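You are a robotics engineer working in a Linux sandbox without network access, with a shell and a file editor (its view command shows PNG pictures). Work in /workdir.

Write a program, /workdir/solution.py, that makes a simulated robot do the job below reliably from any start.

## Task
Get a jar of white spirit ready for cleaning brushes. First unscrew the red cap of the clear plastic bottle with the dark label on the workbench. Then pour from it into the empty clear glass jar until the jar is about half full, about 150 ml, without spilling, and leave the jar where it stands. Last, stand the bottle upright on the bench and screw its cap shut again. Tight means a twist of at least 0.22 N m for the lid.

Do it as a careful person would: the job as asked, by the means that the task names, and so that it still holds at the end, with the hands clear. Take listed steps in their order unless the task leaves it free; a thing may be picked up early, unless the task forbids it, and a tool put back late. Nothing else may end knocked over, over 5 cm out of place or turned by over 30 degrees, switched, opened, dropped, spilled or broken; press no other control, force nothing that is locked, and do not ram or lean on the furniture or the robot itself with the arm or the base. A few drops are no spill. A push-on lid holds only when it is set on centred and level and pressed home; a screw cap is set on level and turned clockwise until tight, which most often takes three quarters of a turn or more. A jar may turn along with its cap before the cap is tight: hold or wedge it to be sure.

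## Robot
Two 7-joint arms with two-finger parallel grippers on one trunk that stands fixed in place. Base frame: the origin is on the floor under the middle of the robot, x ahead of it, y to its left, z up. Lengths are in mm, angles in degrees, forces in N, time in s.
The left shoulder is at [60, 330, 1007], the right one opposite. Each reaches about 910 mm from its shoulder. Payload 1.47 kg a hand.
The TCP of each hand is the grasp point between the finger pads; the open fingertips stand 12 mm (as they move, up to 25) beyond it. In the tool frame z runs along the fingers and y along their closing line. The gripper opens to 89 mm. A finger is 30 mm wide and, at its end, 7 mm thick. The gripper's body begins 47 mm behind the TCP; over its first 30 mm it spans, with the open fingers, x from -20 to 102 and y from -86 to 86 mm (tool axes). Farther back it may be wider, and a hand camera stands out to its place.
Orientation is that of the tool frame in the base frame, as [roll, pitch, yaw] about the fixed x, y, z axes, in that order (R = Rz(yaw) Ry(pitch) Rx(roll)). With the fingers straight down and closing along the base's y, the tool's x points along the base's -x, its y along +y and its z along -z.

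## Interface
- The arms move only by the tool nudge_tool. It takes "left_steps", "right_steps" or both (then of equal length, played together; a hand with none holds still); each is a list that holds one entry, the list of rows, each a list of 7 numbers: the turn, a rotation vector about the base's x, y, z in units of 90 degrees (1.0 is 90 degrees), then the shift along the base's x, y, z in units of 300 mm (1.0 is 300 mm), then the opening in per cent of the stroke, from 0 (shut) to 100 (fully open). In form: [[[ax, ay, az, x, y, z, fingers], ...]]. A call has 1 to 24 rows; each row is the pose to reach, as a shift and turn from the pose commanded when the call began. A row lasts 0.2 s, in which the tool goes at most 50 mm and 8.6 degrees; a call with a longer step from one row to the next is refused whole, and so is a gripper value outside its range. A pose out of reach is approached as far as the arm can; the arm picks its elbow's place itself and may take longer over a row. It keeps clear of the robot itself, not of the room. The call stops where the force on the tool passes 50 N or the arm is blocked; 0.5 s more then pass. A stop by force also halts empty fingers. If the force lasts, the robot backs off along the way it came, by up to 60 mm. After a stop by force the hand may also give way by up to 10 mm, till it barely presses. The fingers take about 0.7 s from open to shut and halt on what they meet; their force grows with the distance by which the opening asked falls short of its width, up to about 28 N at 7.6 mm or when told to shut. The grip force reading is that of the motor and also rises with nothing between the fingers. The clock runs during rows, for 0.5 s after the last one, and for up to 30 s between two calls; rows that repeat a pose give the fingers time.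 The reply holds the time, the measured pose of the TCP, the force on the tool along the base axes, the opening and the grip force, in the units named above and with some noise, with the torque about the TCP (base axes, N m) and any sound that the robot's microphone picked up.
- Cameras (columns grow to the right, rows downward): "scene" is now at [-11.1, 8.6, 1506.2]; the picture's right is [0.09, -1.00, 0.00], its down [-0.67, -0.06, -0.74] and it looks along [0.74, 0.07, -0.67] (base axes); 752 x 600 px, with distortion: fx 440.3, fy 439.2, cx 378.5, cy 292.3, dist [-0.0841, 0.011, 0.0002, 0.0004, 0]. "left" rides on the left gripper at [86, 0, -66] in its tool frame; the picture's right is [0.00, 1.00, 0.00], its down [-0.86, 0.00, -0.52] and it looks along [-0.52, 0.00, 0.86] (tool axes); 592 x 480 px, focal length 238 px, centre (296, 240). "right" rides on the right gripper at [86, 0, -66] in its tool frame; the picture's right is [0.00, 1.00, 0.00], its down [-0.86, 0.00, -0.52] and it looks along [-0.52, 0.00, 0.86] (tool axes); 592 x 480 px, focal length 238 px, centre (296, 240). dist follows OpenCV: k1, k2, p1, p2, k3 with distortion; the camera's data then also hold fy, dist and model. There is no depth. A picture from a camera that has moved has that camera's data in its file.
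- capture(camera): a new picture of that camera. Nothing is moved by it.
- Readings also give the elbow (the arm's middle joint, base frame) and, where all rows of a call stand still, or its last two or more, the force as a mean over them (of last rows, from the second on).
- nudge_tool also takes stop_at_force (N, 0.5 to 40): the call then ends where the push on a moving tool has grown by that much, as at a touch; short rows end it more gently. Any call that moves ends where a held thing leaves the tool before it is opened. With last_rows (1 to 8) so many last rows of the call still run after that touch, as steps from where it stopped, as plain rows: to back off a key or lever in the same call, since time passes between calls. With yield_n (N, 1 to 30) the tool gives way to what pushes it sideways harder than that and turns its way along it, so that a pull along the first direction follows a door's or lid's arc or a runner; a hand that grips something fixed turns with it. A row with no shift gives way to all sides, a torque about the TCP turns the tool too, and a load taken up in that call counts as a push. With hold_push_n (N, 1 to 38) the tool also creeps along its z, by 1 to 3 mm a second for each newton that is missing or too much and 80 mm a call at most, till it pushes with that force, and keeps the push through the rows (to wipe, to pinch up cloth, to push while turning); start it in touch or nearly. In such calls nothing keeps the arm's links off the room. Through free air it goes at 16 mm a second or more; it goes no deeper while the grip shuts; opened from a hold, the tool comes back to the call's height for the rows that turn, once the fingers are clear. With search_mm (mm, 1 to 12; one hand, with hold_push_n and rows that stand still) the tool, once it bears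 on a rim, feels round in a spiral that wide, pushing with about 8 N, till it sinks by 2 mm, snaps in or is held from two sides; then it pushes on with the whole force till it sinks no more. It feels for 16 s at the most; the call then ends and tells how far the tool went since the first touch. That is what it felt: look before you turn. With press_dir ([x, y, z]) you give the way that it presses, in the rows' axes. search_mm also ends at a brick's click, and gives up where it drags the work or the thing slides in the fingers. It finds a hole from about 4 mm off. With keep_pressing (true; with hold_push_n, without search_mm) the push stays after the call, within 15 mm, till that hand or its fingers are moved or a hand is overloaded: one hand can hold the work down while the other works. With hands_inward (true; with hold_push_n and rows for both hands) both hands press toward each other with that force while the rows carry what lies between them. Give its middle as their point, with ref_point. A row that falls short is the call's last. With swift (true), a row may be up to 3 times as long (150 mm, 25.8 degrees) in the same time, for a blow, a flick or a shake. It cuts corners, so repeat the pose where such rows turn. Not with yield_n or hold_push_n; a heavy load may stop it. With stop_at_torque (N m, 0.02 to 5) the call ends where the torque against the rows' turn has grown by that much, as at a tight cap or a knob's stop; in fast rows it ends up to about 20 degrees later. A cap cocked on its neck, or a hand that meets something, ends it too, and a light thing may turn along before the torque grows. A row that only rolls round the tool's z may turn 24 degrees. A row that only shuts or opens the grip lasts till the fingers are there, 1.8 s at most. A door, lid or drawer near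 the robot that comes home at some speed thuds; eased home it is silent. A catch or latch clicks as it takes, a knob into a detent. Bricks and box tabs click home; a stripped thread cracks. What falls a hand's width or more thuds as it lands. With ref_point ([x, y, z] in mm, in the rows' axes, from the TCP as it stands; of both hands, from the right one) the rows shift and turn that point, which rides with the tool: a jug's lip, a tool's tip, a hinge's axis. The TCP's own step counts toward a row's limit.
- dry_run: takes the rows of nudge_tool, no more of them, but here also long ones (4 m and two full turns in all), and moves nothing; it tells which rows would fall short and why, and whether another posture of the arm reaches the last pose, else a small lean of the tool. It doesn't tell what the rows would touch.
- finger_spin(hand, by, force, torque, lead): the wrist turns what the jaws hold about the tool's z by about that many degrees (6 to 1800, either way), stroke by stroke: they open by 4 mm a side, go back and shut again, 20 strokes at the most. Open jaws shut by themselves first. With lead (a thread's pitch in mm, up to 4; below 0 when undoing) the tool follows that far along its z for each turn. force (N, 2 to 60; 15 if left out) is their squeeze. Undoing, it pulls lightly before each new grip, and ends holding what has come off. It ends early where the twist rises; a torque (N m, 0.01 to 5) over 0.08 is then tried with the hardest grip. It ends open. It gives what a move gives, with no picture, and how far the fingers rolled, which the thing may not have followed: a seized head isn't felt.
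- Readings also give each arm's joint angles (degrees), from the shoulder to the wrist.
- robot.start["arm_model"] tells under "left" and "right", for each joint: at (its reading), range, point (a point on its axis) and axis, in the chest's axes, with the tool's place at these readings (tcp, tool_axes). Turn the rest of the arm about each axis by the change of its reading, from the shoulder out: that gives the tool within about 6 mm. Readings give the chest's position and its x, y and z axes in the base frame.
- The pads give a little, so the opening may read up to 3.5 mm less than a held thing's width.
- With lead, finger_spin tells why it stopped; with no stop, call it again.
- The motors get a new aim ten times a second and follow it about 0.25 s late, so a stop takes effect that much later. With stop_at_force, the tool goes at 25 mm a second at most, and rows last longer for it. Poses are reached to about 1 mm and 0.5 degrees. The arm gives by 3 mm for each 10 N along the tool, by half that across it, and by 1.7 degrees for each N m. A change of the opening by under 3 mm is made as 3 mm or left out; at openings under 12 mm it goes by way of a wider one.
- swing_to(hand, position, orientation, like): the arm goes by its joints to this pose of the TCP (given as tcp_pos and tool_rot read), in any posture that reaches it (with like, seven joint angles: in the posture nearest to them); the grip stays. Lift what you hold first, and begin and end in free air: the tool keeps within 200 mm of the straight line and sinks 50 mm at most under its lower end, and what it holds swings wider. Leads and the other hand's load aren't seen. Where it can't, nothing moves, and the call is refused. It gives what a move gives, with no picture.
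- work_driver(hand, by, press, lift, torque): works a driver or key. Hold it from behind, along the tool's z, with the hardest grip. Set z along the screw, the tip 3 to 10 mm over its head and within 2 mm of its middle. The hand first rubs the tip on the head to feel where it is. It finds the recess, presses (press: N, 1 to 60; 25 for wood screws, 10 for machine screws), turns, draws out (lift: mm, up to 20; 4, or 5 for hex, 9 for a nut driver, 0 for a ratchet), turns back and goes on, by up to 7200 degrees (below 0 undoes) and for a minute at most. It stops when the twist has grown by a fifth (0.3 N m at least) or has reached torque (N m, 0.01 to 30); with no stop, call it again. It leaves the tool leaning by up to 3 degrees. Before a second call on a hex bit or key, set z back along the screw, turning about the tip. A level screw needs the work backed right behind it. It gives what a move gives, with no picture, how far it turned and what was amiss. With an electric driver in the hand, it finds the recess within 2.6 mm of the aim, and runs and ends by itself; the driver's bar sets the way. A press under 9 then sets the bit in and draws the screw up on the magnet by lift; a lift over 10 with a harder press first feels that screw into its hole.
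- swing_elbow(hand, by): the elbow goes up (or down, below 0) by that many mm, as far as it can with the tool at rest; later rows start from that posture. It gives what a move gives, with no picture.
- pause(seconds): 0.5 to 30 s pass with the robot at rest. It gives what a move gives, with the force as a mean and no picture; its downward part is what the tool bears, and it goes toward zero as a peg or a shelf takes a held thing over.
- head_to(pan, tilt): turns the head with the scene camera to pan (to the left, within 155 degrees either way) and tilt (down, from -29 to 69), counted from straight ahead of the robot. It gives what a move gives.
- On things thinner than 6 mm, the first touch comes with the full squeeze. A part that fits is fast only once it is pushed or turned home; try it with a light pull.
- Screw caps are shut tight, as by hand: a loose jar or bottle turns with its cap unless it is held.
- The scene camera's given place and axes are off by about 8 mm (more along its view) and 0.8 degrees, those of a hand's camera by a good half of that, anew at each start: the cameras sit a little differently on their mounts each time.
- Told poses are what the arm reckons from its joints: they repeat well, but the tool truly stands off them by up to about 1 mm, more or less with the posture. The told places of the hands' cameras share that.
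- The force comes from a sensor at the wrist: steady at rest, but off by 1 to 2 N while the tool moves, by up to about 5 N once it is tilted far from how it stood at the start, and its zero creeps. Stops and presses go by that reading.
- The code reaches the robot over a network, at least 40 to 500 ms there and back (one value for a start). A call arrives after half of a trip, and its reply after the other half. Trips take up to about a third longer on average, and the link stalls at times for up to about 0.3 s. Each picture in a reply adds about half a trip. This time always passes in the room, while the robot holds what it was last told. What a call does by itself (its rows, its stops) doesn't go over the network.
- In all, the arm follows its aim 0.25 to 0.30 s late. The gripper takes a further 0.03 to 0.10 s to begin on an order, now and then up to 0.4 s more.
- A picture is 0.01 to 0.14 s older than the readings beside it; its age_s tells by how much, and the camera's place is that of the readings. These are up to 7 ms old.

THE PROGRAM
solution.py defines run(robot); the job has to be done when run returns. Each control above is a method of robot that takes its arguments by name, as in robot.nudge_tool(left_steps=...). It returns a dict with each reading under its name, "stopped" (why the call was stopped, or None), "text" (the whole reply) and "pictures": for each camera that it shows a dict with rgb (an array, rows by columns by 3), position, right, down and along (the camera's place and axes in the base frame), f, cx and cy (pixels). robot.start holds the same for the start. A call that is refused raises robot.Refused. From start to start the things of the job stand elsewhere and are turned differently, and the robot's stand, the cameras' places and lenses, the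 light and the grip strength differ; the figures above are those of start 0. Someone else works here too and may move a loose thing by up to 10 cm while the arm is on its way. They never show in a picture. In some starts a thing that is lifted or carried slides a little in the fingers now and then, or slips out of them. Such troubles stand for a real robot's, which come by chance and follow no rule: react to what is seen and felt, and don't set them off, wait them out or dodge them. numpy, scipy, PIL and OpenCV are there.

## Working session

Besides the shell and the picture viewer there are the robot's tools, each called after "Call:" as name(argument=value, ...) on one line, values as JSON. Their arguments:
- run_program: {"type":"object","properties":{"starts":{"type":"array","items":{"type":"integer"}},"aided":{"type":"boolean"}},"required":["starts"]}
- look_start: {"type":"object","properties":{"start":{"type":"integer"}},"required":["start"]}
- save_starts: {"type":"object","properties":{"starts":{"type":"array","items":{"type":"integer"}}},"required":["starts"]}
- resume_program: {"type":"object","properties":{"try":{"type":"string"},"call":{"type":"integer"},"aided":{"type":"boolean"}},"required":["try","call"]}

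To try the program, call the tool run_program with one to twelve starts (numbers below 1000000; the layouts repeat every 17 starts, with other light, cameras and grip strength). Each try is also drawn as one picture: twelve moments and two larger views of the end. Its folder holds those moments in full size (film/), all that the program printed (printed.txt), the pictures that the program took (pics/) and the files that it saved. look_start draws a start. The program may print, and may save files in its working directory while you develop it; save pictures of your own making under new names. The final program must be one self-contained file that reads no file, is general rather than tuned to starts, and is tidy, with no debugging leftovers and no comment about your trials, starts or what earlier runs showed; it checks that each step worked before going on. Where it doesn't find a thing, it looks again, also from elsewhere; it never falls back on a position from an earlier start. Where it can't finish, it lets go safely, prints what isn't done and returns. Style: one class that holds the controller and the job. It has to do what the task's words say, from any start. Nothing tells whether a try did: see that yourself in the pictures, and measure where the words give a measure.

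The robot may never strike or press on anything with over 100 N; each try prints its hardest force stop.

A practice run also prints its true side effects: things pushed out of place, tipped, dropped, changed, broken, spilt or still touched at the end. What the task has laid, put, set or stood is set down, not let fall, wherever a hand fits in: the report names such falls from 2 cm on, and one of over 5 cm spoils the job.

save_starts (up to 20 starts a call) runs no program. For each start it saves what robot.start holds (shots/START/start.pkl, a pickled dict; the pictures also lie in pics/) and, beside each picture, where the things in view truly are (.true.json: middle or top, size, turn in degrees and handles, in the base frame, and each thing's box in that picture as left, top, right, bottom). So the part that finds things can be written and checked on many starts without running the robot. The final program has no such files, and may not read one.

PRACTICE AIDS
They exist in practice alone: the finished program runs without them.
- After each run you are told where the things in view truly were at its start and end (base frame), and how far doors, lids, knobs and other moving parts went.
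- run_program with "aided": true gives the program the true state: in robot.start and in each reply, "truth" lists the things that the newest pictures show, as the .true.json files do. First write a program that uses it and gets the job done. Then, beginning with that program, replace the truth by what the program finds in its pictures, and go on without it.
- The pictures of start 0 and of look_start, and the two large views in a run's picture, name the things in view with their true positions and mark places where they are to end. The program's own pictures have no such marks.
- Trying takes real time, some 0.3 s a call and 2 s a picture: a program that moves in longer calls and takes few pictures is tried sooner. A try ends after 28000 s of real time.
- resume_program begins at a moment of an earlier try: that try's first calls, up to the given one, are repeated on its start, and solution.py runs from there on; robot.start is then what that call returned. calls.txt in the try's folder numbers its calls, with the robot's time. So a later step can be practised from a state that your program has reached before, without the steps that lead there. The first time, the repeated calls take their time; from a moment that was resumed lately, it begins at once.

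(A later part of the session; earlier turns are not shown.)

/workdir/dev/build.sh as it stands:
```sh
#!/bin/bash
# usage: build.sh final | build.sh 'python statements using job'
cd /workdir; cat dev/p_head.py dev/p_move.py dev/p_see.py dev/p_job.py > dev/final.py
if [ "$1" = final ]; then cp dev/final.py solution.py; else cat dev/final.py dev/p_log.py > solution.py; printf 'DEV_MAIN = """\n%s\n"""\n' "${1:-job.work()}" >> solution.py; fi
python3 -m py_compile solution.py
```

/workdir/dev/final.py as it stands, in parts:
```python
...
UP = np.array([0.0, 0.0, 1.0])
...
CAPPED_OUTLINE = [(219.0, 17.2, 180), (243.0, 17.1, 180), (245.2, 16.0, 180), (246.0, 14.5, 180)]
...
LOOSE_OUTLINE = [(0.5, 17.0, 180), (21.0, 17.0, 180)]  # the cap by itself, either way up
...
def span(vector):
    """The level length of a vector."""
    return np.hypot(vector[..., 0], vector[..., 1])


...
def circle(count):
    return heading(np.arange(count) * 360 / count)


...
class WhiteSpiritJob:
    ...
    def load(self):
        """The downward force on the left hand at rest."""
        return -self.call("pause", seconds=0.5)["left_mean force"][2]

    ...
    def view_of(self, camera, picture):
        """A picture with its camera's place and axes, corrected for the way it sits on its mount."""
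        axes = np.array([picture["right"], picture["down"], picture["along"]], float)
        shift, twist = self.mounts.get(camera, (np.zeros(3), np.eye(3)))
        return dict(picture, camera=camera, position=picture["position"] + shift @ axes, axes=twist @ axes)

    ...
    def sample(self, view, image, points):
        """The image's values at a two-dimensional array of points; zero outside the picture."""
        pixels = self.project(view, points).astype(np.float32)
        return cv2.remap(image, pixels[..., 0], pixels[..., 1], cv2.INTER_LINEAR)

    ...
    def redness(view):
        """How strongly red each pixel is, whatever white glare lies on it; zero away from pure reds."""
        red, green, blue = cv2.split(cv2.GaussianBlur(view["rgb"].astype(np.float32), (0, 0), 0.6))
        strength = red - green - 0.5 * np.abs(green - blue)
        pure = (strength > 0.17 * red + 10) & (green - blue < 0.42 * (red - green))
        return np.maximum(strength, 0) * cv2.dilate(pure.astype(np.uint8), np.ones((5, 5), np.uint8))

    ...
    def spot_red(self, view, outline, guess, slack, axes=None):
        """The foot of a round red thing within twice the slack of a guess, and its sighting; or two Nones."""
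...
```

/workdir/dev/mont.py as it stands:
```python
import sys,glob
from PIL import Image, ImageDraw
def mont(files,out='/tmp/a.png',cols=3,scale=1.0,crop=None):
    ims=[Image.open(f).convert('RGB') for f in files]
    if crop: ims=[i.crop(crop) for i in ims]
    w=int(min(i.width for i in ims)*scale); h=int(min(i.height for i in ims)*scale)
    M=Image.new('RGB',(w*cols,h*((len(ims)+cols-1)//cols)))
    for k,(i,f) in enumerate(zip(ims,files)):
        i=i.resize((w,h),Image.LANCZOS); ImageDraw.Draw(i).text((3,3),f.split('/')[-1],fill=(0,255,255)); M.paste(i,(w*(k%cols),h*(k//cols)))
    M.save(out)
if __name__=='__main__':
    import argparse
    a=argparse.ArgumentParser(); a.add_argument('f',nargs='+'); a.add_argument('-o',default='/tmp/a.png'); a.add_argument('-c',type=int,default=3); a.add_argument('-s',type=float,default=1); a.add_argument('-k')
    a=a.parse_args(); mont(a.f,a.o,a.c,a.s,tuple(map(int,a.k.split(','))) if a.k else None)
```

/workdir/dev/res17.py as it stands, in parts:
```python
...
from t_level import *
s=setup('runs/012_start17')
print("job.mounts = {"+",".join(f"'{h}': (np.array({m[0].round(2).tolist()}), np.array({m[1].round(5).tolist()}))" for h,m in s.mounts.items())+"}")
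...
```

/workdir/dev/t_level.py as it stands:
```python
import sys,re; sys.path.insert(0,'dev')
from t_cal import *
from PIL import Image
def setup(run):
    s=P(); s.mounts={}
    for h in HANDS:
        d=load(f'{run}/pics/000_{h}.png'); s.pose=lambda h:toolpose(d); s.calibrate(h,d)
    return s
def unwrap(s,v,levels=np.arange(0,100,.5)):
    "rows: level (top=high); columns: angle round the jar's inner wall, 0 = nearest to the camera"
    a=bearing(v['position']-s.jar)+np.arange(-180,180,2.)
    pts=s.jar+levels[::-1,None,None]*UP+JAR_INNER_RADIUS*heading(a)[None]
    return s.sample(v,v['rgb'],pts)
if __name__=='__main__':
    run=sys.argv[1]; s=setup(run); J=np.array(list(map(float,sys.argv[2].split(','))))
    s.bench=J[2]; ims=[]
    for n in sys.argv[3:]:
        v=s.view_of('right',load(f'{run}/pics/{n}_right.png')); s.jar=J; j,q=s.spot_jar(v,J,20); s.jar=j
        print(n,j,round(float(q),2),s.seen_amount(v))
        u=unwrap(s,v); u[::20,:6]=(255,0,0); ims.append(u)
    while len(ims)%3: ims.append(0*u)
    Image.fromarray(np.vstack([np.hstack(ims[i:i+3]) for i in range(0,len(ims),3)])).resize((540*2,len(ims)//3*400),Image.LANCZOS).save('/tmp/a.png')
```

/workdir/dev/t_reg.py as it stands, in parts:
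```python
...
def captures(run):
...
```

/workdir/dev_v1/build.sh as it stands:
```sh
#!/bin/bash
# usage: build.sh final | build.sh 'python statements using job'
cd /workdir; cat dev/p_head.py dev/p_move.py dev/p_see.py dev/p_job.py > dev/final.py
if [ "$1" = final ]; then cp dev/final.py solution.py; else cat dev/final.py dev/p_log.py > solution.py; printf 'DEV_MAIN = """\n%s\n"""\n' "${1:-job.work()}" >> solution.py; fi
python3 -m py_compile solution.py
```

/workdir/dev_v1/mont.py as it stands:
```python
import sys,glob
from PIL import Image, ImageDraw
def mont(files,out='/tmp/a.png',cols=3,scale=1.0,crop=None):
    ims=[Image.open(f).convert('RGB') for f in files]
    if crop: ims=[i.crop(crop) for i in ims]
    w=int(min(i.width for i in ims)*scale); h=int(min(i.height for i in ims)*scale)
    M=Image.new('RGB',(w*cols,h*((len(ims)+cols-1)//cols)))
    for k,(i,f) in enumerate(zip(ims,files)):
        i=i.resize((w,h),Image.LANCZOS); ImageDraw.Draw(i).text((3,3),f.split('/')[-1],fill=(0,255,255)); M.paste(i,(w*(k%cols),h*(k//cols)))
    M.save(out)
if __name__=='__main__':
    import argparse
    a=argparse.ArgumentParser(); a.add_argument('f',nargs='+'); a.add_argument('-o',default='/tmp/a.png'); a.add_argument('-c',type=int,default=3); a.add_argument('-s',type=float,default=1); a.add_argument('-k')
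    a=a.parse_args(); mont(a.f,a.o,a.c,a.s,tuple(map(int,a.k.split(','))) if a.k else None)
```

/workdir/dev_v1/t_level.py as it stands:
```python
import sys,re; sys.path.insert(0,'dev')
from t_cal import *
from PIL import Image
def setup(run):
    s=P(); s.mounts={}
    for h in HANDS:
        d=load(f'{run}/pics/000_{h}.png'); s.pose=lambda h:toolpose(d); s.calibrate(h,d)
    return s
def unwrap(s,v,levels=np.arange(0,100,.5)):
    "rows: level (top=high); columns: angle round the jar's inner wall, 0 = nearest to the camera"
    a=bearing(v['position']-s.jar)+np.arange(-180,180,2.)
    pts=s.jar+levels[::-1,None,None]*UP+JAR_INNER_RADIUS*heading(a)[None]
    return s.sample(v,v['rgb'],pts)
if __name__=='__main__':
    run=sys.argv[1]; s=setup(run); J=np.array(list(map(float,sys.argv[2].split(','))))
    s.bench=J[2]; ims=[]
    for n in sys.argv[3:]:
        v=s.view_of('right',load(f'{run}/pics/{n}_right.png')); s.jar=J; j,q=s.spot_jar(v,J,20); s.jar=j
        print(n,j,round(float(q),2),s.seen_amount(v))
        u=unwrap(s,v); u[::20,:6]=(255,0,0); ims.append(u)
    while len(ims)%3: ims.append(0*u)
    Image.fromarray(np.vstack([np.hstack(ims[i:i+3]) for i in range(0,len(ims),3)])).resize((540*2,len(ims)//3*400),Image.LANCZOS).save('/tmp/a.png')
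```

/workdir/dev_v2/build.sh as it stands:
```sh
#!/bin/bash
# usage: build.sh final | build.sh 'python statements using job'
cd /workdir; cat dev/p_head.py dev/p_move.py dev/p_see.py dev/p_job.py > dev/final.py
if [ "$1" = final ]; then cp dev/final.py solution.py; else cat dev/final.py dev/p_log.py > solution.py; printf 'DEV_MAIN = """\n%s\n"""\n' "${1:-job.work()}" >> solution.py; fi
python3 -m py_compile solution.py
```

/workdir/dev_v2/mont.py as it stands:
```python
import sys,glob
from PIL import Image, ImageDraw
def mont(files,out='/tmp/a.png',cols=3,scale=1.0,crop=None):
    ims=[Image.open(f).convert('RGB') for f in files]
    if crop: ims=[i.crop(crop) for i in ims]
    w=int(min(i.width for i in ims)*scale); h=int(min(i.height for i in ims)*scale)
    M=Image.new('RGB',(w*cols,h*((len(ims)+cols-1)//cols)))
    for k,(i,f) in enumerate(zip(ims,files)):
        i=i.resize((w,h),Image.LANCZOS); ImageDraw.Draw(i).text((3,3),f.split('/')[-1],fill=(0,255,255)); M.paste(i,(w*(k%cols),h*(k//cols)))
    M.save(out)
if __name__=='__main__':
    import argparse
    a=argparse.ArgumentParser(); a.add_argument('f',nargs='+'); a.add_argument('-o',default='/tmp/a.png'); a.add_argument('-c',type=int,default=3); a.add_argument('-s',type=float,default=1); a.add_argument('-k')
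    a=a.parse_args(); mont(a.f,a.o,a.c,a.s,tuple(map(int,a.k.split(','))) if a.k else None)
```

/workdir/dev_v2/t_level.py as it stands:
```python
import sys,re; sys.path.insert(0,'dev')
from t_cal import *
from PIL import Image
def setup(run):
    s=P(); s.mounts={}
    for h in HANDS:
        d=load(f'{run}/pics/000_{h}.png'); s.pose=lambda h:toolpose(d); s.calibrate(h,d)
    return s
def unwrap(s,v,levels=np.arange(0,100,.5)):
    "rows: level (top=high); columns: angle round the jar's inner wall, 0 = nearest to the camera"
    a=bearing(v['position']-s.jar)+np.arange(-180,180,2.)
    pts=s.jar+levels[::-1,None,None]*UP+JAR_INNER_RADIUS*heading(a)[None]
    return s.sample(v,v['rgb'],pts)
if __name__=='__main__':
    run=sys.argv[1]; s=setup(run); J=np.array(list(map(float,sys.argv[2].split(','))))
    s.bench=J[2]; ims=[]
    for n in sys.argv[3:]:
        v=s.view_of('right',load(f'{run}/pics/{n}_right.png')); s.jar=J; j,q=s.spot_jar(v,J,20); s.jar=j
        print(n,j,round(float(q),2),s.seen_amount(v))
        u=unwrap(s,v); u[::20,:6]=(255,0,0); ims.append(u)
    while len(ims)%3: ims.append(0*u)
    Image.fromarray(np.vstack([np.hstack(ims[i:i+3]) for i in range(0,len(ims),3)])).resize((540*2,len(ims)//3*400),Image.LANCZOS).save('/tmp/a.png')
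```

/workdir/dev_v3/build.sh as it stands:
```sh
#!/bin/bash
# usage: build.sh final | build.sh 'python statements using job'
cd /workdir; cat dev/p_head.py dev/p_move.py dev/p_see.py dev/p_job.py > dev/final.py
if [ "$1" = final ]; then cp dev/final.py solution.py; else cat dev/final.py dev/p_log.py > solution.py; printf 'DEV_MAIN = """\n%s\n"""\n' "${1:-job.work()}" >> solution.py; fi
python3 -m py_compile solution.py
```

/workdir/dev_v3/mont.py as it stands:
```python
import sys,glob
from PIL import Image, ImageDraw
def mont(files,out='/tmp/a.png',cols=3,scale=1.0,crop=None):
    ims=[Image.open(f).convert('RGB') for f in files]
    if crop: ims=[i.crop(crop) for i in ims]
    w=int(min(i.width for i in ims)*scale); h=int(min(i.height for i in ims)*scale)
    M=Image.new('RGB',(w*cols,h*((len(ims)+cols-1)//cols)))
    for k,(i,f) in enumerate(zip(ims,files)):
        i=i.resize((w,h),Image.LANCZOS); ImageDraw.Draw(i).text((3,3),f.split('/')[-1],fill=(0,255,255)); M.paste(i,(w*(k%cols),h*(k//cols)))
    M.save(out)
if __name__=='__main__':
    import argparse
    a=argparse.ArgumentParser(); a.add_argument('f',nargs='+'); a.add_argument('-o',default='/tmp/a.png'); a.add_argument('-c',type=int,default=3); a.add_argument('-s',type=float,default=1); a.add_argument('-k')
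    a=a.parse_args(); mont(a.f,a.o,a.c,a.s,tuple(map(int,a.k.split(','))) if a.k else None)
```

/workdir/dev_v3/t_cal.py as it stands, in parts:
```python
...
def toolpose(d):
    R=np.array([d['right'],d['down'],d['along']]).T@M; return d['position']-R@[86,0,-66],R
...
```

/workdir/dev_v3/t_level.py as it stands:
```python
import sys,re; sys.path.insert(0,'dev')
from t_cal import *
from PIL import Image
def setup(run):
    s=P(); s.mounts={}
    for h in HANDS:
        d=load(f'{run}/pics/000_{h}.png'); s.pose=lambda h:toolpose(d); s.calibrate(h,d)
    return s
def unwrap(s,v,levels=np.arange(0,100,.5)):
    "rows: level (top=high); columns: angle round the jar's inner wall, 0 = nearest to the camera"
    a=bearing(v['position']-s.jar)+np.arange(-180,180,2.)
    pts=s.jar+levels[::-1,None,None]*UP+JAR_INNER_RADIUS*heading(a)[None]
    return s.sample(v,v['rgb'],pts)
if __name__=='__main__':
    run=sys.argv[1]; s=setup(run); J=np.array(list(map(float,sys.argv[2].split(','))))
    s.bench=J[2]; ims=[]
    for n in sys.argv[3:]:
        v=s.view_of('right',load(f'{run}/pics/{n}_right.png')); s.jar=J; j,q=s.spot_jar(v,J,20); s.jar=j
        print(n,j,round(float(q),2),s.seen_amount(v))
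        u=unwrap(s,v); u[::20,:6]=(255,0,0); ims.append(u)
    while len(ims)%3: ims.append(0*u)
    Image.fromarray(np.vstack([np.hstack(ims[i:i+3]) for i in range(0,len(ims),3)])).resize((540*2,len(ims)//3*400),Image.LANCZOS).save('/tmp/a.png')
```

```bash
cd /workdir; cut -c1-300 runs/020_start17/printed.txt
```

```text
real start 17:12:46
#1 [4s] t=151.1 capture scene TRUE bottle=[711, 122, 1051]/15 sh jar=[646, 0, 834]/0 lid=[652, -231, 1070]/0
    aim_scene_camera True
#2 [4s] t=151.1 capture scene TRUE bottle=[711, 122, 1051]/15 sh jar=[646, 0, 834]/0 lid=[652, -231, 1070]/0
#3 [3s] t=151.1 capture right TRUE bottle=[711, 122, 1051]/15 sh jar=[646, 0, 834]/0 lid=[652, -231, 1070]/0
#4 [4s] t=151.1 capture scene TRUE bottle=[711, 122, 1051]/15 sh jar=[646, 0, 834]/0 lid=[652, -231, 1070]/0
    track_jar (array([646. ,  -1. , 781.3]), array([645. ,  -1. , 781.3]))
#5 [9s] t=155.6 nudge_tool left p=[495.3, -116.2, 1085.0] F=[0.5, 1.3, -3.9] w=72.7/34.6 q=[114, 61, -88, 133, -6, -55, 65]
#6 [3s] t=155.6 capture left TRUE bottle=[502, -121, 1048]/15 sh jar=[646, 0, 834]/0 lid=[652, -231, 1070]/0
    find_mouth (True, array([ 81.6,   0.9, -23.6]))
#7 [7s] t=158.1 nudge_tool left p=[527.8, -140.3, 977.1] F=[0.6, 1.5, -3.2] w=72.7/34.6 q=[103, 77, -75, 124, 10, -58, 66]
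#8 [3s] t=158.1 capture left TRUE bottle=[535, -145, 940]/15 sh jar=[646, 0, 834]/0 lid=[652, -231, 1070]/0
    find_mouth (True, array([ 81.1,   1.1, -23.5]))
#9 [7s] t=160.9 nudge_tool left p=[615.4, -207.5, 949.9] F=[0.4, 1.3, -3.7] w=72.7/34.6 q=[87, 85, -72, 94, 14, -46, 65]
#10 [6s] t=162.9 nudge_tool left p=[615.1, -207.3, 940.7] F=[0.6, 1.2, -1.3] w=72.7/34.6 q=[86, 86, -72, 94, 15, -46, 64] STOP: stopped in row 6 (left hand): the force on the tool changed by as much as was asked
#11 [3s] t=164.3 nudge_tool left p=[615.1, -207.3, 940.8] F=[0.62, 1.23, -1.3] w=88.6/34.6 q=[86, 86, -72, 94, 15, -46, 64]
#12 [2s] t=165.4 nudge_tool left p=[615.1, -207.3, 940.7] F=[0.6, 1.26, -1.3] w=88.6/34.6 q=[86, 86, -72, 94, 15, -46, 64]
#13 [3s] t=166.8 nudge_tool left p=[570.4, -173.7, 940.4] F=[0.7, 1.2, -1.4] w=88.9/34.6 q=[94, 83, -70, 109, 16, -54, 64]
#14 [2s] t=166.8 capture left TRUE bottle=[648, -233, 901]/0 sh jar=[646, 0, 834]/0 lid=[652, -231, 1070]/0
    find_neck (True, array([ 646. , -231.9,  780.3]))
#15 [3s] t=168.8 nudge_tool left p=[602.3, -198.6, 910.4] F=[0.7, 1.3, -1.4] w=88.9/34.6 q=[88, 89, -70, 96, 20, -48, 63]
#16 [1s] t=168.8 capture left TRUE bottle=[648, -233, 901]/0 sh jar=[646, 0, 834]/0 lid=[652, -231, 1070]/0
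    find_neck (True, array([ 646.4, -232.5,  780.4]))
#17 [3s] t=171.0 nudge_tool left p=[646.6, -232.8, 910.3] F=[0.5, 1.6, -1.4] w=88.9/34.6 q=[79, 92, -72, 78, 22, -40, 61]
#18 [3s] t=172.5 nudge_tool left p=[646.4, -232.5, 910.5] F=[0.71, 1.58, -1.37] w=73.1/34.6 q=[79, 92, -72, 78, 22, -40, 61]
#19 [2s] t=172.5 capture left TRUE bottle=[648, -234, 902]/0 sh jar=[646, 0, 834]/0 lid=[652, -231, 1070]/0
    find_neck (True, array([ 646.9, -235.2,  781. ]))
#20 [2s] t=174.2 nudge_tool right p=[651.6, -231.3, 1080.0] F=[-0.4, 0.1, -0.3] w=73.1/34.6 q=[-25, 43, 69, 58, -40, 101, -162]
#21 [2s] t=174.2 capture right TRUE bottle=[648, -234, 902]/0 sh jar=[646, 0, 834]/0 lid=[652, -231, 1070]/0
    cap_offset [1.4 0.9 0.3]
#22 [3s] t=175.9 nudge_tool right p=[648.8, -234.7, 1050.5] F=[-0.5, 0.2, -0.2] w=73.1/33.5 q=[-31, 42, 70, 67, -40, 95, -161]
#23 [4s] t=178.0 nudge_tool right p=[648.6, -234.6, 1042.7] F=[-0.4, 0.2, 0.4] w=73.1/33.5 q=[-32, 43, 70, 68, -39, 94, -160] STOP: stopped in row 7 (right hand): the force on the tool changed by as much as was asked
#24 [26s] t=188.7 nudge_tool right p=[645.9, -233.7, 1027.2] F=[0.0, 0.2, 6.78] w=73.1/33.5 q=[-33, 42, 70, 73, -39, 90, -160] STOP: stopped in row 3 (right hand): it sank and bears again, or is held from two sides {'the right tool went since the first touch': [-3.0, 0.2, -15.3]}
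#25 [4s] t=190.1 nudge_tool right p=[646.0, -233.9, 1027.2] F=[-0.17, 0.3, -0.04] w=73.1/52.9 q=[-33, 42, 70, 73, -39, 90, -160]
#26 [3s] t=191.4 nudge_tool right p=[646.4, -234.2, 1081.3] F=[-0.3, -0.2, -0.3] w=73.1/52.9 q=[-27, 41, 68, 61, -38, 99, -162]
#27 [6s] t=194.6 nudge_tool right p=[646.1, -234.0, 1080.9] F=[-0.2, 0.0, -0.3] w=73.1/52.9 q=[-15, 31, 39, 62, -19, 93, 11]
#28 [2s] t=195.6 nudge_tool right p=[646.9, -235.3, 1080.8] F=[-0.3, 0.2, 0.0] w=73.1/52.9 q=[-15, 31, 39, 63, -19, 92, 10]
#29 [2s] t=195.6 capture right TRUE bottle=[647, -234, 902]/0 sh jar=[646, 0, 834]/0 lid=[647, -234, 1019]/0
    cap_height 5.682995979523525
#30 [11s] t=201.6 nudge_tool right p=[597.5, -356.0, 1105.8] F=[-0.2, -3.7, 0.1] w=73.1/52.9 q=[-70, 10, 45, 109, 68, 80, 52]
#31 [4s] t=202.8 nudge_tool right p=[597.8, -356.1, 1099.8] F=[-0.2, -3.5, 0.1] w=73.1/52.9 q=[-71, 12, 48, 107, 63, 79, 68]
#32 [6s] t=205.5 nudge_tool right p=[647.5, -235.3, 1021.3] F=[-0.4, -3.6, 0.2] w=73.1/52.9 q=[-54, 22, 51, 111, 67, 56, 62]
#33 [2s] t=205.5 capture scene TRUE bottle=[647, -234, 902]/0 sh jar=[646, 0, 834]/0 lid=[647, -234, 1019]/0
#34 [3s] t=207.5 nudge_tool right p=[646.9, -235.4, 1022.4] F=[-0.77, -3.49, 0.7] w=73.1/33.8 q=[-54, 22, 51, 111, 67, 56, 63]
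#35 [3s] t=209.0 nudge_tool right p=[647.7, -234.0, 1058.6] F=[-0.2, -3.4, 0.0] w=72.7/33.8 q=[-55, 18, 51, 109, 67, 59, 67]
#36 [13s] t=214.6 nudge_tool right p=[597.3, -355.6, 1099.9] F=[-0.5, -4.4, 0.2] w=72.7/33.5 q=[-77, 21, 52, 115, 81, 84, -65]
#37 [8s] t=218.8 nudge_tool right p=[648.0, -236.0, 1048.8] F=[-1.8, -5.9, 4.4] w=72.7/33.5 q=[-60, 43, 55, 112, 88, 74, -144]
#38 [3s] t=218.8 capture scene TRUE bottle=[648, -233, 921]/0 sh jar=[646, 0, 834]/0 lid=[647, -237, 1053]/178
#39 [3s] t=220.5 nudge_tool right p=[648.1, -235.9, 1049.1] F=[-1.3, -5.0, 2.5] w=72.7/33.5 q=[-60, 43, 55, 112, 88, 74, -144] STOP: stopped in row 3 (right hand): the force on the tool changed by as much as was asked
#40 [3s] t=222.0 nudge_tool right p=[646.8, -236.2, 1048.8] F=[-1.01, -4.75, 0.81] w=72.7/53.6 q=[-60, 43, 55, 112, 88, 74, -144]
#41 [7s] t=226.0 nudge_tool right p=[595.8, -355.3, 1139.3] F=[-0.4, -4.3, 0.5] w=72.7/53.6 q=[-79, 18, 55, 110, 76, 85, -29]
#42 [2s] t=226.0 capture scene TRUE bottle=[648, -233, 920]/0 sh jar=[646, 0, 834]/0 lid=[647, -237, 1053]/180
#43 [8s] t=230.2 nudge_tool right p=[646.1, -235.0, 1049.8] F=[0.6, -2.1, -1.4] w=72.7/53.6 q=[-80, -22, 84, 120, 48, 28, -34]
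#44 [3s] t=231.8 nudge_tool right p=[646.1, -234.9, 1049.4] F=[0.68, -2.25, -1.33] w=72.7/33.8 q=[-80, -22, 84, 120, 48, 28, -34]
#45 [3s] t=233.1 nudge_tool right p=[645.7, -234.5, 1095.4] F=[0.8, -2.1, -1.7] w=72.7/33.8 q=[-77, -25, 77, 115, 46, 36, -31]
#46 [11s] t=237.4 nudge_tool right p=[829.1, -299.1, 820.9] F=[0.5, -1.9, -1.9] w=72.7/33.5 q=[-17, 54, 22, 81, -56, 12, 39]
#47 [5s] t=239.7 nudge_tool right p=[829.5, -298.9, 808.7] F=[0.3, -1.9, -1.1] w=72.7/33.5 q=[-16, 56, 21, 80, -56, 11, 40] STOP: stopped in row 8 (right hand): the force on the tool changed by as much as was asked
#48 [4s] t=241.1 nudge_tool right p=[828.9, -300.1, 808.6] F=[0.67, -1.99, -1.56] w=72.7/53.6 q=[-16, 56, 21, 80, -56, 11, 40]
#49 [4s] t=243.4 nudge_tool right p=[729.1, -299.5, 1098.3] F=[0.7, -1.8, -1.8] w=72.7/53.6 q=[-45, 16, 53, 99, -25, 32, 16]
#50 [2s] t=243.4 capture scene TRUE bottle=[648, -233, 920]/0 sh jar=[646, 0, 834]/0 lid=[833, -298, 791]/180
PREPARED
#51 [2s] t=244.7 nudge_tool right p=[729.4, -299.5, 1098.0] F=[0.79, -2.04, -1.75] w=72.7/53.6 q=[-45, 16, 53, 99, -25, 32, 16]
#52 [2s] t=246.0 nudge_tool right p=[729.5, -299.8, 1098.4] F=[0.6, -2.1, -2.0] w=72.7/53.6 q=[-44, 16, 52, 99, -24, 32, 20]
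#53 [4s] t=248.0 nudge_tool right p=[646.8, -236.4, 1081.3] F=[-0.5, -0.2, 0.4] w=72.7/53.6 q=[-21, 33, 50, 63, -25, 94, 13]
#54 [2s] t=248.0 capture right TRUE bottle=[648, -233, 920]/0 sh jar=[646, 0, 834]/0 lid=[833, -298, 791]/180
    cap_height None
#55 [2s] t=248.0 capture left TRUE bottle=[648, -233, 920]/0 sh jar=[646, 0, 834]/0 lid=[833, -298, 791]/180
    find_neck (False, array([ 646.9, -235.2,  781. ]))
#56 [3s] t=250.3 nudge_tool left p=[646.2, -231.6, 937.5] F=[1.0, 1.6, -3.3] w=72.7/53.6 q=[80, 87, -70, 80, 17, -40, 61]
#57 [6s] t=253.0 nudge_tool left p=[527.2, -142.5, 1055.4] F=[1.0, 1.5, -3.7] w=72.7/53.6 q=[106, 63, -80, 125, 0, -53, 62]
#58 [2s] t=254.3 pause left p=[527.6, -143.8, 1056.0] F=[1.03, 1.41, -3.58] w=72.7/53.6 q=[106, 63, -80, 124, 1, -53, 62]
    lift_bottle (244, 89.8)
#59 [8s] t=258.4 nudge_tool left p=[679.7, 401.5, 1187.7] F=[0.1, 2.2, -2.4] w=72.7/53.6 q=[56, 35, -90, 122, -33, -58, 59]
#60 [3s] t=259.6 nudge_tool right p=[646.5, -235.8, 1080.7] F=[-0.53, -0.05, -0.22] w=72.7/53.6 q=[-21, 33, 49, 63, -25, 94, 13]
#61 [2s] t=260.7 nudge_tool right p=[646.7, -235.6, 1080.5] F=[-0.2, 0.1, -0.5] w=72.7/53.6 q=[-20, 33, 48, 63, -24, 94, 20]
#62 [4s] t=263.1 nudge_tool right p=[519.7, -281.1, 1189.8] F=[0.3, -2.2, -1.3] w=72.7/88.9 q=[-40, -35, 29, 122, 43, 58, -44]
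#63 [2s] t=263.1 capture right TRUE bottle=[682, 401, 1198]/13 sh jar=[646, 0, 834]/0
#64 [3s] t=263.1 capture scene TRUE bottle=[682, 401, 1198]/13 sh jar=[646, 0, 834]/0
    find_cap [ 836.2 -300.2  781. ]
#65 [6s] t=267.1 nudge_tool right p=[739.2, -304.2, 921.5] F=[0.9, -1.7, -1.5] w=72.7/54.0 q=[-24, 27, 25, 108, -44, 9, 34]
#66 [2s] t=267.1 capture right TRUE bottle=[682, 401, 1198]/13 sh jar=[646, 0, 834]/0 lid=[833, -298, 791]/180
#67 [7s] t=271.9 nudge_tool right p=[794.7, -300.2, 852.7] F=[0.5, -2.0, -1.4] w=72.7/54.0 q=[-15, 43, 16, 93, -48, 7, 36]
#68 [2s] t=271.9 capture right TRUE bottle=[682, 401, 1198]/13 sh jar=[646, 0, 834]/0 lid=[833, -298, 791]/180
#69 [5s] t=275.4 nudge_tool right p=[831.7, -298.5, 807.6] F=[0.5, -2.2, -1.9] w=72.7/54.0 q=[-12, 55, 15, 80, -46, 8, 34]
#70 [3s] t=277.2 nudge_tool right p=[832.6, -298.1, 808.5] F=[0.6, -1.94, -0.5] w=72.7/33.8 q=[-12, 55, 15, 80, -46, 8, 34]
DEV face [ 0.   0.   0.  44.9]
    pick_cap True
#71 [9s] t=280.6 nudge_tool right p=[646.5, -235.5, 1080.6] F=[0.2, -1.8, -1.7] w=72.7/33.5 q=[-46, -6, 54, 119, 10, 24, -8]
#72 [4s] t=280.6 capture scene TRUE bottle=[681, 400, 1198]/13 sh jar=[646, 0, 834]/0 lid=[645, -236, 1063]/179
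    track_jar (array([646. ,  -1. , 781.3]), array([645. ,  -1. , 781.3]))
#73 [12s] t=284.8 nudge_tool left p=[527.3, -144.2, 1061.2] F=[1.1, 1.5, -3.4] w=72.7/33.5 q=[106, 61, -78, 124, 1, -52, 59]
#74 [2s] t=284.8 capture left TRUE bottle=[528, -145, 1072]/13 sh jar=[646, 0, 834]/0 lid=[645, -236, 1063]/179
    find_mouth (False, array([113.,   0.,   0.]))
#75 [6s] t=287.1 nudge_tool left p=[559.7, -166.9, 952.7] F=[0.9, 1.7, -3.7] w=72.7/33.5 q=[96, 77, -68, 112, 15, -54, 59]
#76 [2s] t=287.1 capture left TRUE bottle=[560, -168, 963]/13 sh jar=[646, 0, 834]/0 lid=[646, -236, 1063]/179
    find_mouth (False, array([113.,   0.,   0.]))
#77 [7s] t=289.7 nudge_tool left p=[646.8, -234.0, 923.9] F=[0.3, 2.0, -6.9] w=72.7/33.5 q=[78, 88, -68, 78, 20, -40, 57]
#78 [10s] t=293.4 nudge_tool left p=[646.8, -234.7, 893.8] F=[0.5, 1.8, -1.4] w=72.7/33.5 q=[78, 93, -68, 75, 26, -40, 55] STOP: stopped in row 15 (left hand): the force on the tool changed by as much as was asked
#79 [3s] t=294.8 nudge_tool left p=[646.8, -234.8, 893.8] F=[0.61, 1.56, -1.4] w=88.9/33.5 q=[78, 93, -68, 75, 26, -40, 55]
#80 [2s] t=296.0 nudge_tool left p=[646.8, -234.8, 893.8] F=[0.59, 1.55, -1.42] w=88.9/33.5 q=[78, 93, -68, 75, 26, -40, 55]
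#81 [5s] t=297.3 nudge_tool left p=[602.7, -200.6, 893.9] F=[0.9, 1.3, -1.4] w=88.9/33.5 q=[86, 88, -65, 94, 23, -49, 56]
#82 [2s] t=297.3 capture left TRUE bottle=[647, -237, 901]/0 sh jar=[646, 0, 834]/0 lid=[645, -236, 1063]/179
    find_neck (True, array([ 645.4, -237.9,  780.9]))
#83 [3s] t=299.0 nudge_tool left p=[601.8, -203.0, 910.4] F=[0.9, 1.8, -1.8] w=88.9/33.5 q=[86, 85, -65, 95, 20, -49, 56]
#84 [2s] t=299.0 capture left TRUE bottle=[647, -237, 901]/0 sh jar=[646, 0, 834]/0 lid=[645, -236, 1063]/179
    find_neck (True, array([ 646.4, -236.2,  780.4]))
#85 [4s] t=301.2 nudge_tool left p=[646.2, -236.5, 910.7] F=[0.8, 1.5, -1.6] w=88.9/33.5 q=[78, 90, -68, 76, 22, -40, 56]
#86 [3s] t=302.6 nudge_tool left p=[646.3, -235.9, 910.3] F=[1.04, 1.75, -1.61] w=72.7/33.5 q=[78, 90, -68, 76, 22, -40, 56]
#87 [2s] t=302.6 capture left TRUE bottle=[647, -237, 902]/0 sh jar=[646, 0, 834]/0 lid=[645, -236, 1063]/179
    find_neck (True, array([ 646.8, -238. ,  780.8]))
#88 [3s] t=304.0 nudge_tool right p=[647.0, -238.4, 1065.5] F=[1.0, -1.7, -2.0] w=72.7/33.5 q=[-46, -4, 54, 121, 9, 22, -7]
#89 [6s] t=306.4 nudge_tool right p=[646.7, -238.6, 1052.0] F=[0.8, -2.5, -1.1] w=72.7/33.5 q=[-46, -3, 55, 123, 7, 19, -6] STOP: stopped in row 8 (right hand): the force on the tool changed by as much as was asked
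#90 [3s] t=307.8 nudge_tool right p=[646.6, -238.7, 1052.0] F=[0.77, -2.18, -1.47] w=72.7/53.6 q=[-46, -3, 55, 123, 7, 19, -6]
#91 [16s] t=313.4 nudge_tool right p=[596.9, -358.1, 1108.5] F=[-0.3, -3.7, 0.2] w=72.7/54.0 q=[-47, 8, 20, 109, 73, 84, 43]
#92 [5s] t=314.8 nudge_tool right p=[597.5, -358.1, 1099.8] F=[-0.2, -3.4, 0.0] w=72.7/53.6 q=[-45, 10, 19, 106, 67, 84, 66]
#93 [7s] t=317.5 nudge_tool right p=[646.7, -238.0, 1029.6] F=[-0.2, -3.6, 0.0] w=72.7/54.0 q=[-38, 16, 30, 110, 73, 64, 61]
#94 [3s] t=319.1 nudge_tool right p=[646.6, -237.6, 1029.6] F=[-0.54, -3.61, -0.15] w=72.7/33.8 q=[-38, 16, 30, 110, 73, 64, 61]
#95 [17s] t=324.6 nudge_tool right p=[596.6, -358.6, 1099.1] F=[-1.0, -4.4, 0.0] w=72.7/33.8 q=[-54, 16, 26, 113, 84, 92, -50]
#96 [9s] t=327.6 nudge_tool right p=[596.9, -358.1, 1099.1] F=[-1.2, -5.0, 0.2] w=72.7/33.8 q=[-54, 25, 26, 113, 91, 101, -134]
#97 [7s] t=330.4 nudge_tool right p=[647.0, -237.3, 1046.1] F=[-1.0, -4.8, 1.0] w=72.7/33.5 q=[-43, 34, 32, 112, 97, 88, -144]
#98 [7s] t=332.1 nudge_tool right p=[646.9, -236.9, 1040.7] F=[-1.1, -4.9, 1.5] w=72.7/33.5 q=[-43, 34, 32, 112, 97, 88, -144] STOP: stopped in row 5 (right hand): the force on the tool changed by as much as was asked
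#99 [27s] t=341.4 nudge_tool right p=[648.3, -235.5, 1025.1] F=[-1.86, -4.55, 7.46] w=72.7/33.5 q=[-42, 36, 31, 111, 97, 87, -146] STOP: stopped in row 3 (right hand): it sank and bears again, or is held from two sides {'the right tool went since the first touch': [1.6, 0.8, -15.5]}
#100 [2s] t=342.7 nudge_tool right p=[648.2, -235.4, 1025.1] F=[-1.24, -4.56, 0.53] w=72.7/53.6 q=[-42, 36, 32, 112, 97, 87, -146]
#101 [7s] t=346.7 nudge_tool right p=[597.6, -358.8, 1139.6] F=[-0.8, -4.3, 0.3] w=72.7/53.6 q=[-53, 13, 25, 108, 82, 93, -30]
#102 [2s] t=347.6 nudge_tool right p=[597.6, -358.5, 1139.5] F=[-0.84, -4.37, 0.39] w=72.7/53.6 q=[-53, 13, 25, 108, 82, 93, -30]
#103 [3s] t=349.2 nudge_tool right p=[597.4, -357.9, 1139.7] F=[-0.8, -4.2, 0.3] w=72.7/53.6 q=[-52, 13, 23, 109, 83, 93, 20]
#104 [8s] t=353.3 nudge_tool right p=[647.3, -237.9, 1081.1] F=[-0.4, 0.1, -0.1] w=72.7/53.6 q=[-7, 28, 25, 63, -11, 91, 6]
#105 [2s] t=353.3 capture right TRUE bottle=[647, -238, 902]/0 sh jar=[646, 0, 834]/0 lid=[647, -238, 1019]/0
    cap_height 5.329227137222119
#106 [4s] t=355.7 nudge_tool right p=[647.5, -237.6, 1032.3] F=[-0.3, 0.1, -0.5] w=72.7/53.6 q=[-9, 26, 25, 74, -10, 82, 6]
#107 [49s] t=382.3 finger_spin right p=[647.3, -237.8, 1029.8] F=[-0.57, 0.21, -0.12] w=72.7/51.1 q=[0, 25, 12, 75, -5, 81, 35] STOP: the twist at the wrist rose to the torque asked for {'fingers rolled': 265.0, 'strokes': 4}
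#108 [3s] t=383.7 nudge_tool right p=[647.3, -238.1, 1080.0] F=[-0.4, 0.3, -0.3] w=72.7/54.4 q=[1, 27, 12, 63, -6, 91, 35]
#109 [2s] t=384.9 nudge_tool right p=[647.2, -238.1, 1080.9] F=[-0.4, 0.2, -0.4] w=72.7/54.4 q=[0, 27, 14, 63, -6, 91, 20]
#110 [2s] t=386.2 nudge_tool right p=[647.1, -237.7, 1081.0] F=[-0.6, 0.3, -0.4] w=72.7/54.4 q=[-2, 27, 16, 63, -7, 91, 4]
#111 [2s] t=386.2 capture right TRUE bottle=[647, -238, 902]/0 sh jar=[646, 0, 834]/0 lid=[647, -238, 1016]/0
    cap_height 0.20888361623519813
#112 [2s] t=387.9 nudge_tool right p=[647.1, -237.6, 1081.1] F=[-0.53, 0.27, -0.4] w=72.7/54.4 q=[-2, 27, 16, 63, -7, 91, 4]
#113 [2s] t=389.0 nudge_tool right p=[647.1, -237.6, 1080.9] F=[-0.5, 0.2, -0.3] w=72.7/54.4 q=[0, 27, 14, 63, -6, 91, 19]
#114 [4s] t=391.8 nudge_tool right p=[519.6, -280.4, 1189.6] F=[0.5, -2.0, -1.4] w=72.7/88.9 q=[-3, -30, 4, 124, 19, 48, -27]
#115 [1s] t=393.1 nudge_tool left p=[645.9, -236.7, 910.3] F=[1.06, 1.68, -1.94] w=88.6/88.9 q=[77, 90, -68, 76, 22, -41, 56]
#116 [1s] t=394.5 nudge_tool left p=[590.3, -193.9, 910.4] F=[0.9, 1.7, -2.0] w=88.6/88.9 q=[88, 84, -64, 99, 20, -52, 56]
#117 [5s] t=399.4 nudge_tool left p=[679.6, 399.8, 1189.8] F=[0.5, 2.5, -0.8] w=88.6/88.9 q=[55, 33, -88, 122, -33, -58, 57]
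closed True
real end 17:22:45                                                                                                                                                                                                                                                                                           
```

```bash
cd /workdir; ls runs/020_start17/pics/*.png | tr '\n' ' '
```

```text
runs/020_start17/pics/122_scene.png runs/020_start17/pics/123_scene.png runs/020_start17/pics/124_scene.png runs/020_start17/pics/125_right.png runs/020_start17/pics/126_scene.png runs/020_start17/pics/128_left.png runs/020_start17/pics/130_left.png runs/020_start17/pics/137_left.png runs/020_start17/pics/139_left.png runs/020_start17/pics/143_left.png runs/020_start17/pics/145_right.png runs/020_start17/pics/154_right.png runs/020_start17/pics/159_scene.png runs/020_start17/pics/165_scene.png runs/020_start17/pics/169_scene.png runs/020_start17/pics/178_scene.png runs/020_start17/pics/182_right.png runs/020_start17/pics/183_left.png runs/020_start17/pics/192_right.png runs/020_start17/pics/193_scene.png runs/020_start17/pics/195_right.png runs/020_start17/pics/197_right.png runs/020_start17/pics/202_scene.png runs/020_start17/pics/204_left.png runs/020_start17/pics/206_left.png runs/020_start17/pics/213_left.png runs/020_start17/pics/215_left.png runs/020_start17/pics/218_left.png runs/020_start17/pics/239_right.png runs/020_start17/pics/246_right.png 
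```

```bash
cd /workdir; python3 dev/mont.py runs/020_start17/pics/{165_scene,192_right,195_right,197_right,239_right,246_right}.png -c 3 -s 1.0
```

```text
(no output)
```

View /tmp/a.png

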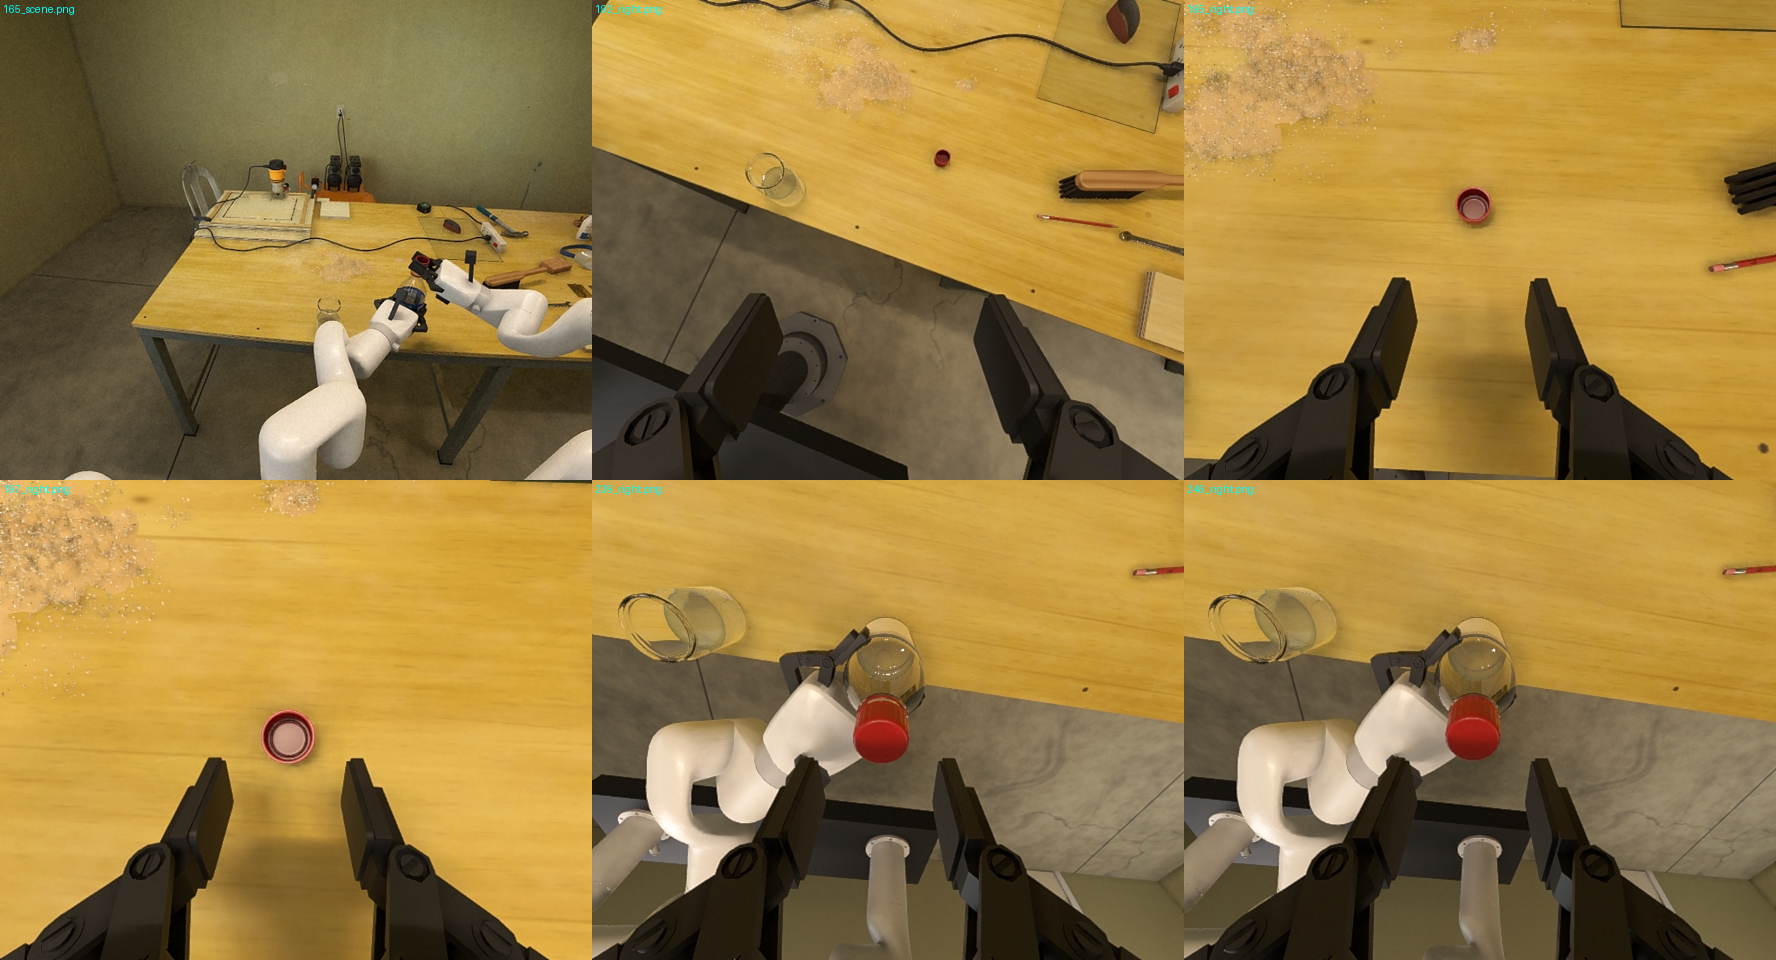

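```bash
cd /workdir; sed -n 1,40p dev/t_reg.py
```

```text
"""replay the red-thing detections of logged runs against the logged truth"""
import sys,re; sys.path.insert(0,'dev')
from t_level import *
from multiprocessing import Pool
def captures(run):
    L=open(run+'/printed.txt').read().splitlines(); pics=[f for f in sorted(glob.glob(run+'/pics/*.png')) if '/000_' not in f]
    idx=[i for i,l in enumerate(L) if re.search(r' capture (left|right|scene)',l)]
    assert 0<=len(pics)-len(idx)<=1
    for i,f in zip(idx,pics):
        T={k:(np.array(eval(v),float),t) for k,v,t in re.findall(r'(bottle|jar|lid)=(\[[^]]*\])/(\w+)',L[i])}
        nxt=[]
        for l in L[i+1:]:
            if l.startswith('#'): break
            nxt.append(l)
        yield f,f[:-4].split('_')[-1],T,' '.join(nxt)
def one(run):
    s=setup(run); out=[]
    for f,cam,T,nxt in captures(run):
        d=load(f); v=s.view_of(cam,d)
        if ('check_bottle' in nxt or 'bottle is not where' in nxt or 'cap_height' in nxt) and 'lid' in T:
            B=T['lid'][0]-[0,0,235.3]; k=s.spot_red(v,CAPPED_OUTLINE,B+[3,3,0],(3,100,100))[0]; out.append(('capped'+cam,f,None if k is None else k-B))
        elif 'find_mouth' in nxt and 'bottle' in T and 'find_neck' not in nxt:
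            p,R=toolpose(d); s.pose=lambda h:(p,R); s.look=lambda c:v
            if not hasattr(s,'mouth'): s.mouth=np.array([113.,0,0])
            ok=s.find_mouth(); up=T['bottle'][1]=='0'
            out.append(('ring',f,(p+R@s.mouth*(1-121.7/np.linalg.norm(s.mouth))-T['bottle'][0])@R if ok else None))
        elif 'find_neck' in nxt and 'bottle' in T:
            p,R=toolpose(d); s.pose=lambda h:(p,R); s.look=lambda c:v; B=T['bottle'][0]-[0,0,121.7]; s.bottle=p*[1,1,0]+781*UP
            ok=s.find_neck(60); out.append(('neck',f,s.bottle-B if ok else None))
        elif 'cap_offset' in nxt and 'lid' in T:
            p,R=toolpose(d); s.pose=lambda h:(p,R); k=s.cap_offset(v)
            if np.linalg.norm(T['lid'][0]-p)<40: out.append(('held',f,None if k is None else (p+R@k-T['lid'][0]-[0,0,9.7])@R))
    return out
if __name__=='__main__':
    R=sum(Pool(2).map(one,[r for a in sys.argv[1:] for r in sorted(glob.glob(f'runs/{a}_start*'))]),[])
    for kind in sorted({r[0] for r in R}):
        E=np.array([r[2] for r in R if r[0]==kind and r[2] is not None]); print(kind,len(E),E.mean(0),E.std(0),np.abs(E).max(0),'missed',[r[1][5:-4].replace('/pics','') for r in R if r[0]==kind and r[2] is None])
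        print('   worst',[(r[1][5:-4].replace('/pics',''),r[2].round(0).tolist()) for r in sorted([r for r in R if r[0]==kind and r[2] is not None],key=lambda r:-np.linalg.norm(r[2]))[:4]])
```

```bash
cd /workdir; cat > dev/t_face.py <<'E'
import sys; sys.path.insert(0,'dev')
from t_reg import *
np.set_printoptions(precision=2)
def stat(s,v,foot):
    face = foot + LOOSE_OUTLINE[1][0] * UP + np.array([4, 8, 10, 12])[:, None, None] * circle(16)
    r=s.sample(v,s.redness(v),face); c=s.sample(v,v['rgb'][...,0].astype(np.float32),face)
    return np.percentile(r,25)/max(np.percentile(r,90),1), np.percentile(c,10)/np.percentile(c,90)
def one(run):
    s=setup(run); out=[]
    for f,cam,T,nxt in captures(run):
        if cam=='right' and 'lid' in T:
            d=load(f); v=s.view_of(cam,d); p,R=toolpose(d)
            if R[2,2]<-0.99 and 30<p[2]-T['lid'][0][2]<100 and span(p-T['lid'][0])<10:
                B=T['lid'][0]-[0,0,235.3]; k=s.spot_red(v,CAPPED_OUTLINE,B,(3,100,100))[0]
                if k is not None: out.append((f,stat(s,v,k+224*UP)))
    return out
R=sum(Pool(2).map(one,[r for a in ('011','012') for r in sorted(glob.glob(f'runs/{a}_start*'))]),[])
E=np.array([r[1] for r in R]); print(len(E),np.percentile(E,[0,5,25,50,100],axis=0))
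print(sorted(R,key=lambda r:r[1][0])[:3]); print(sorted(R,key=lambda r:r[1][1])[:3])
s=setup('runs/012_start17')
for f,g in (('020_start17/pics/195_right',(833,-298)),('020_start17/pics/197_right',(833,-298)),('014_start17/pics/136_right',(647,-238)),('014_start17/pics/139_right',(647,-238))):
    v=s.view_of('right',load('runs/'+f+'.png')); k=s.spot_red(v,LOOSE_OUTLINE,np.r_[g,781.],(2,55,55))[0]; print(f,k,stat(s,v,k))
E
dev/build.sh final; python3 dev/t_face.py
```

```text
114 [[0.59 0.59]
 [0.62 0.63]
 [0.72 0.69]
 [0.76 0.75]
 [0.87 0.87]]
[('runs/011_start29/pics/125_right.png', (np.float32(0.5853261), np.float32(0.59056216))), ('runs/012_start28/pics/124_right.png', (np.float32(0.59287536), np.float32(0.6113923))), ('runs/012_start32/pics/043_right.png', (np.float32(0.5933057), np.float32(0.5883048)))]
[('runs/012_start32/pics/043_right.png', (np.float32(0.5933057), np.float32(0.5883048))), ('runs/011_start29/pics/125_right.png', (np.float32(0.5853261), np.float32(0.59056216))), ('runs/012_start28/pics/124_right.png', (np.float32(0.59287536), np.float32(0.6113923)))]
020_start17/pics/195_right [ 834.   -297.99  781.17] (np.float32(0.6844701), np.float32(0.4436286))
020_start17/pics/197_right [ 832.83 -297.63  782.17] (np.float32(0.0), np.float32(0.39474887))
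014_start17/pics/136_right [ 648.23 -238.29  780.55] (np.float32(0.9827896), np.float32(0.97352433))
014_start17/pics/139_right [ 649.07 -237.81  779.94] (np.float32(0.6866651), np.float32(0.6706807))
```

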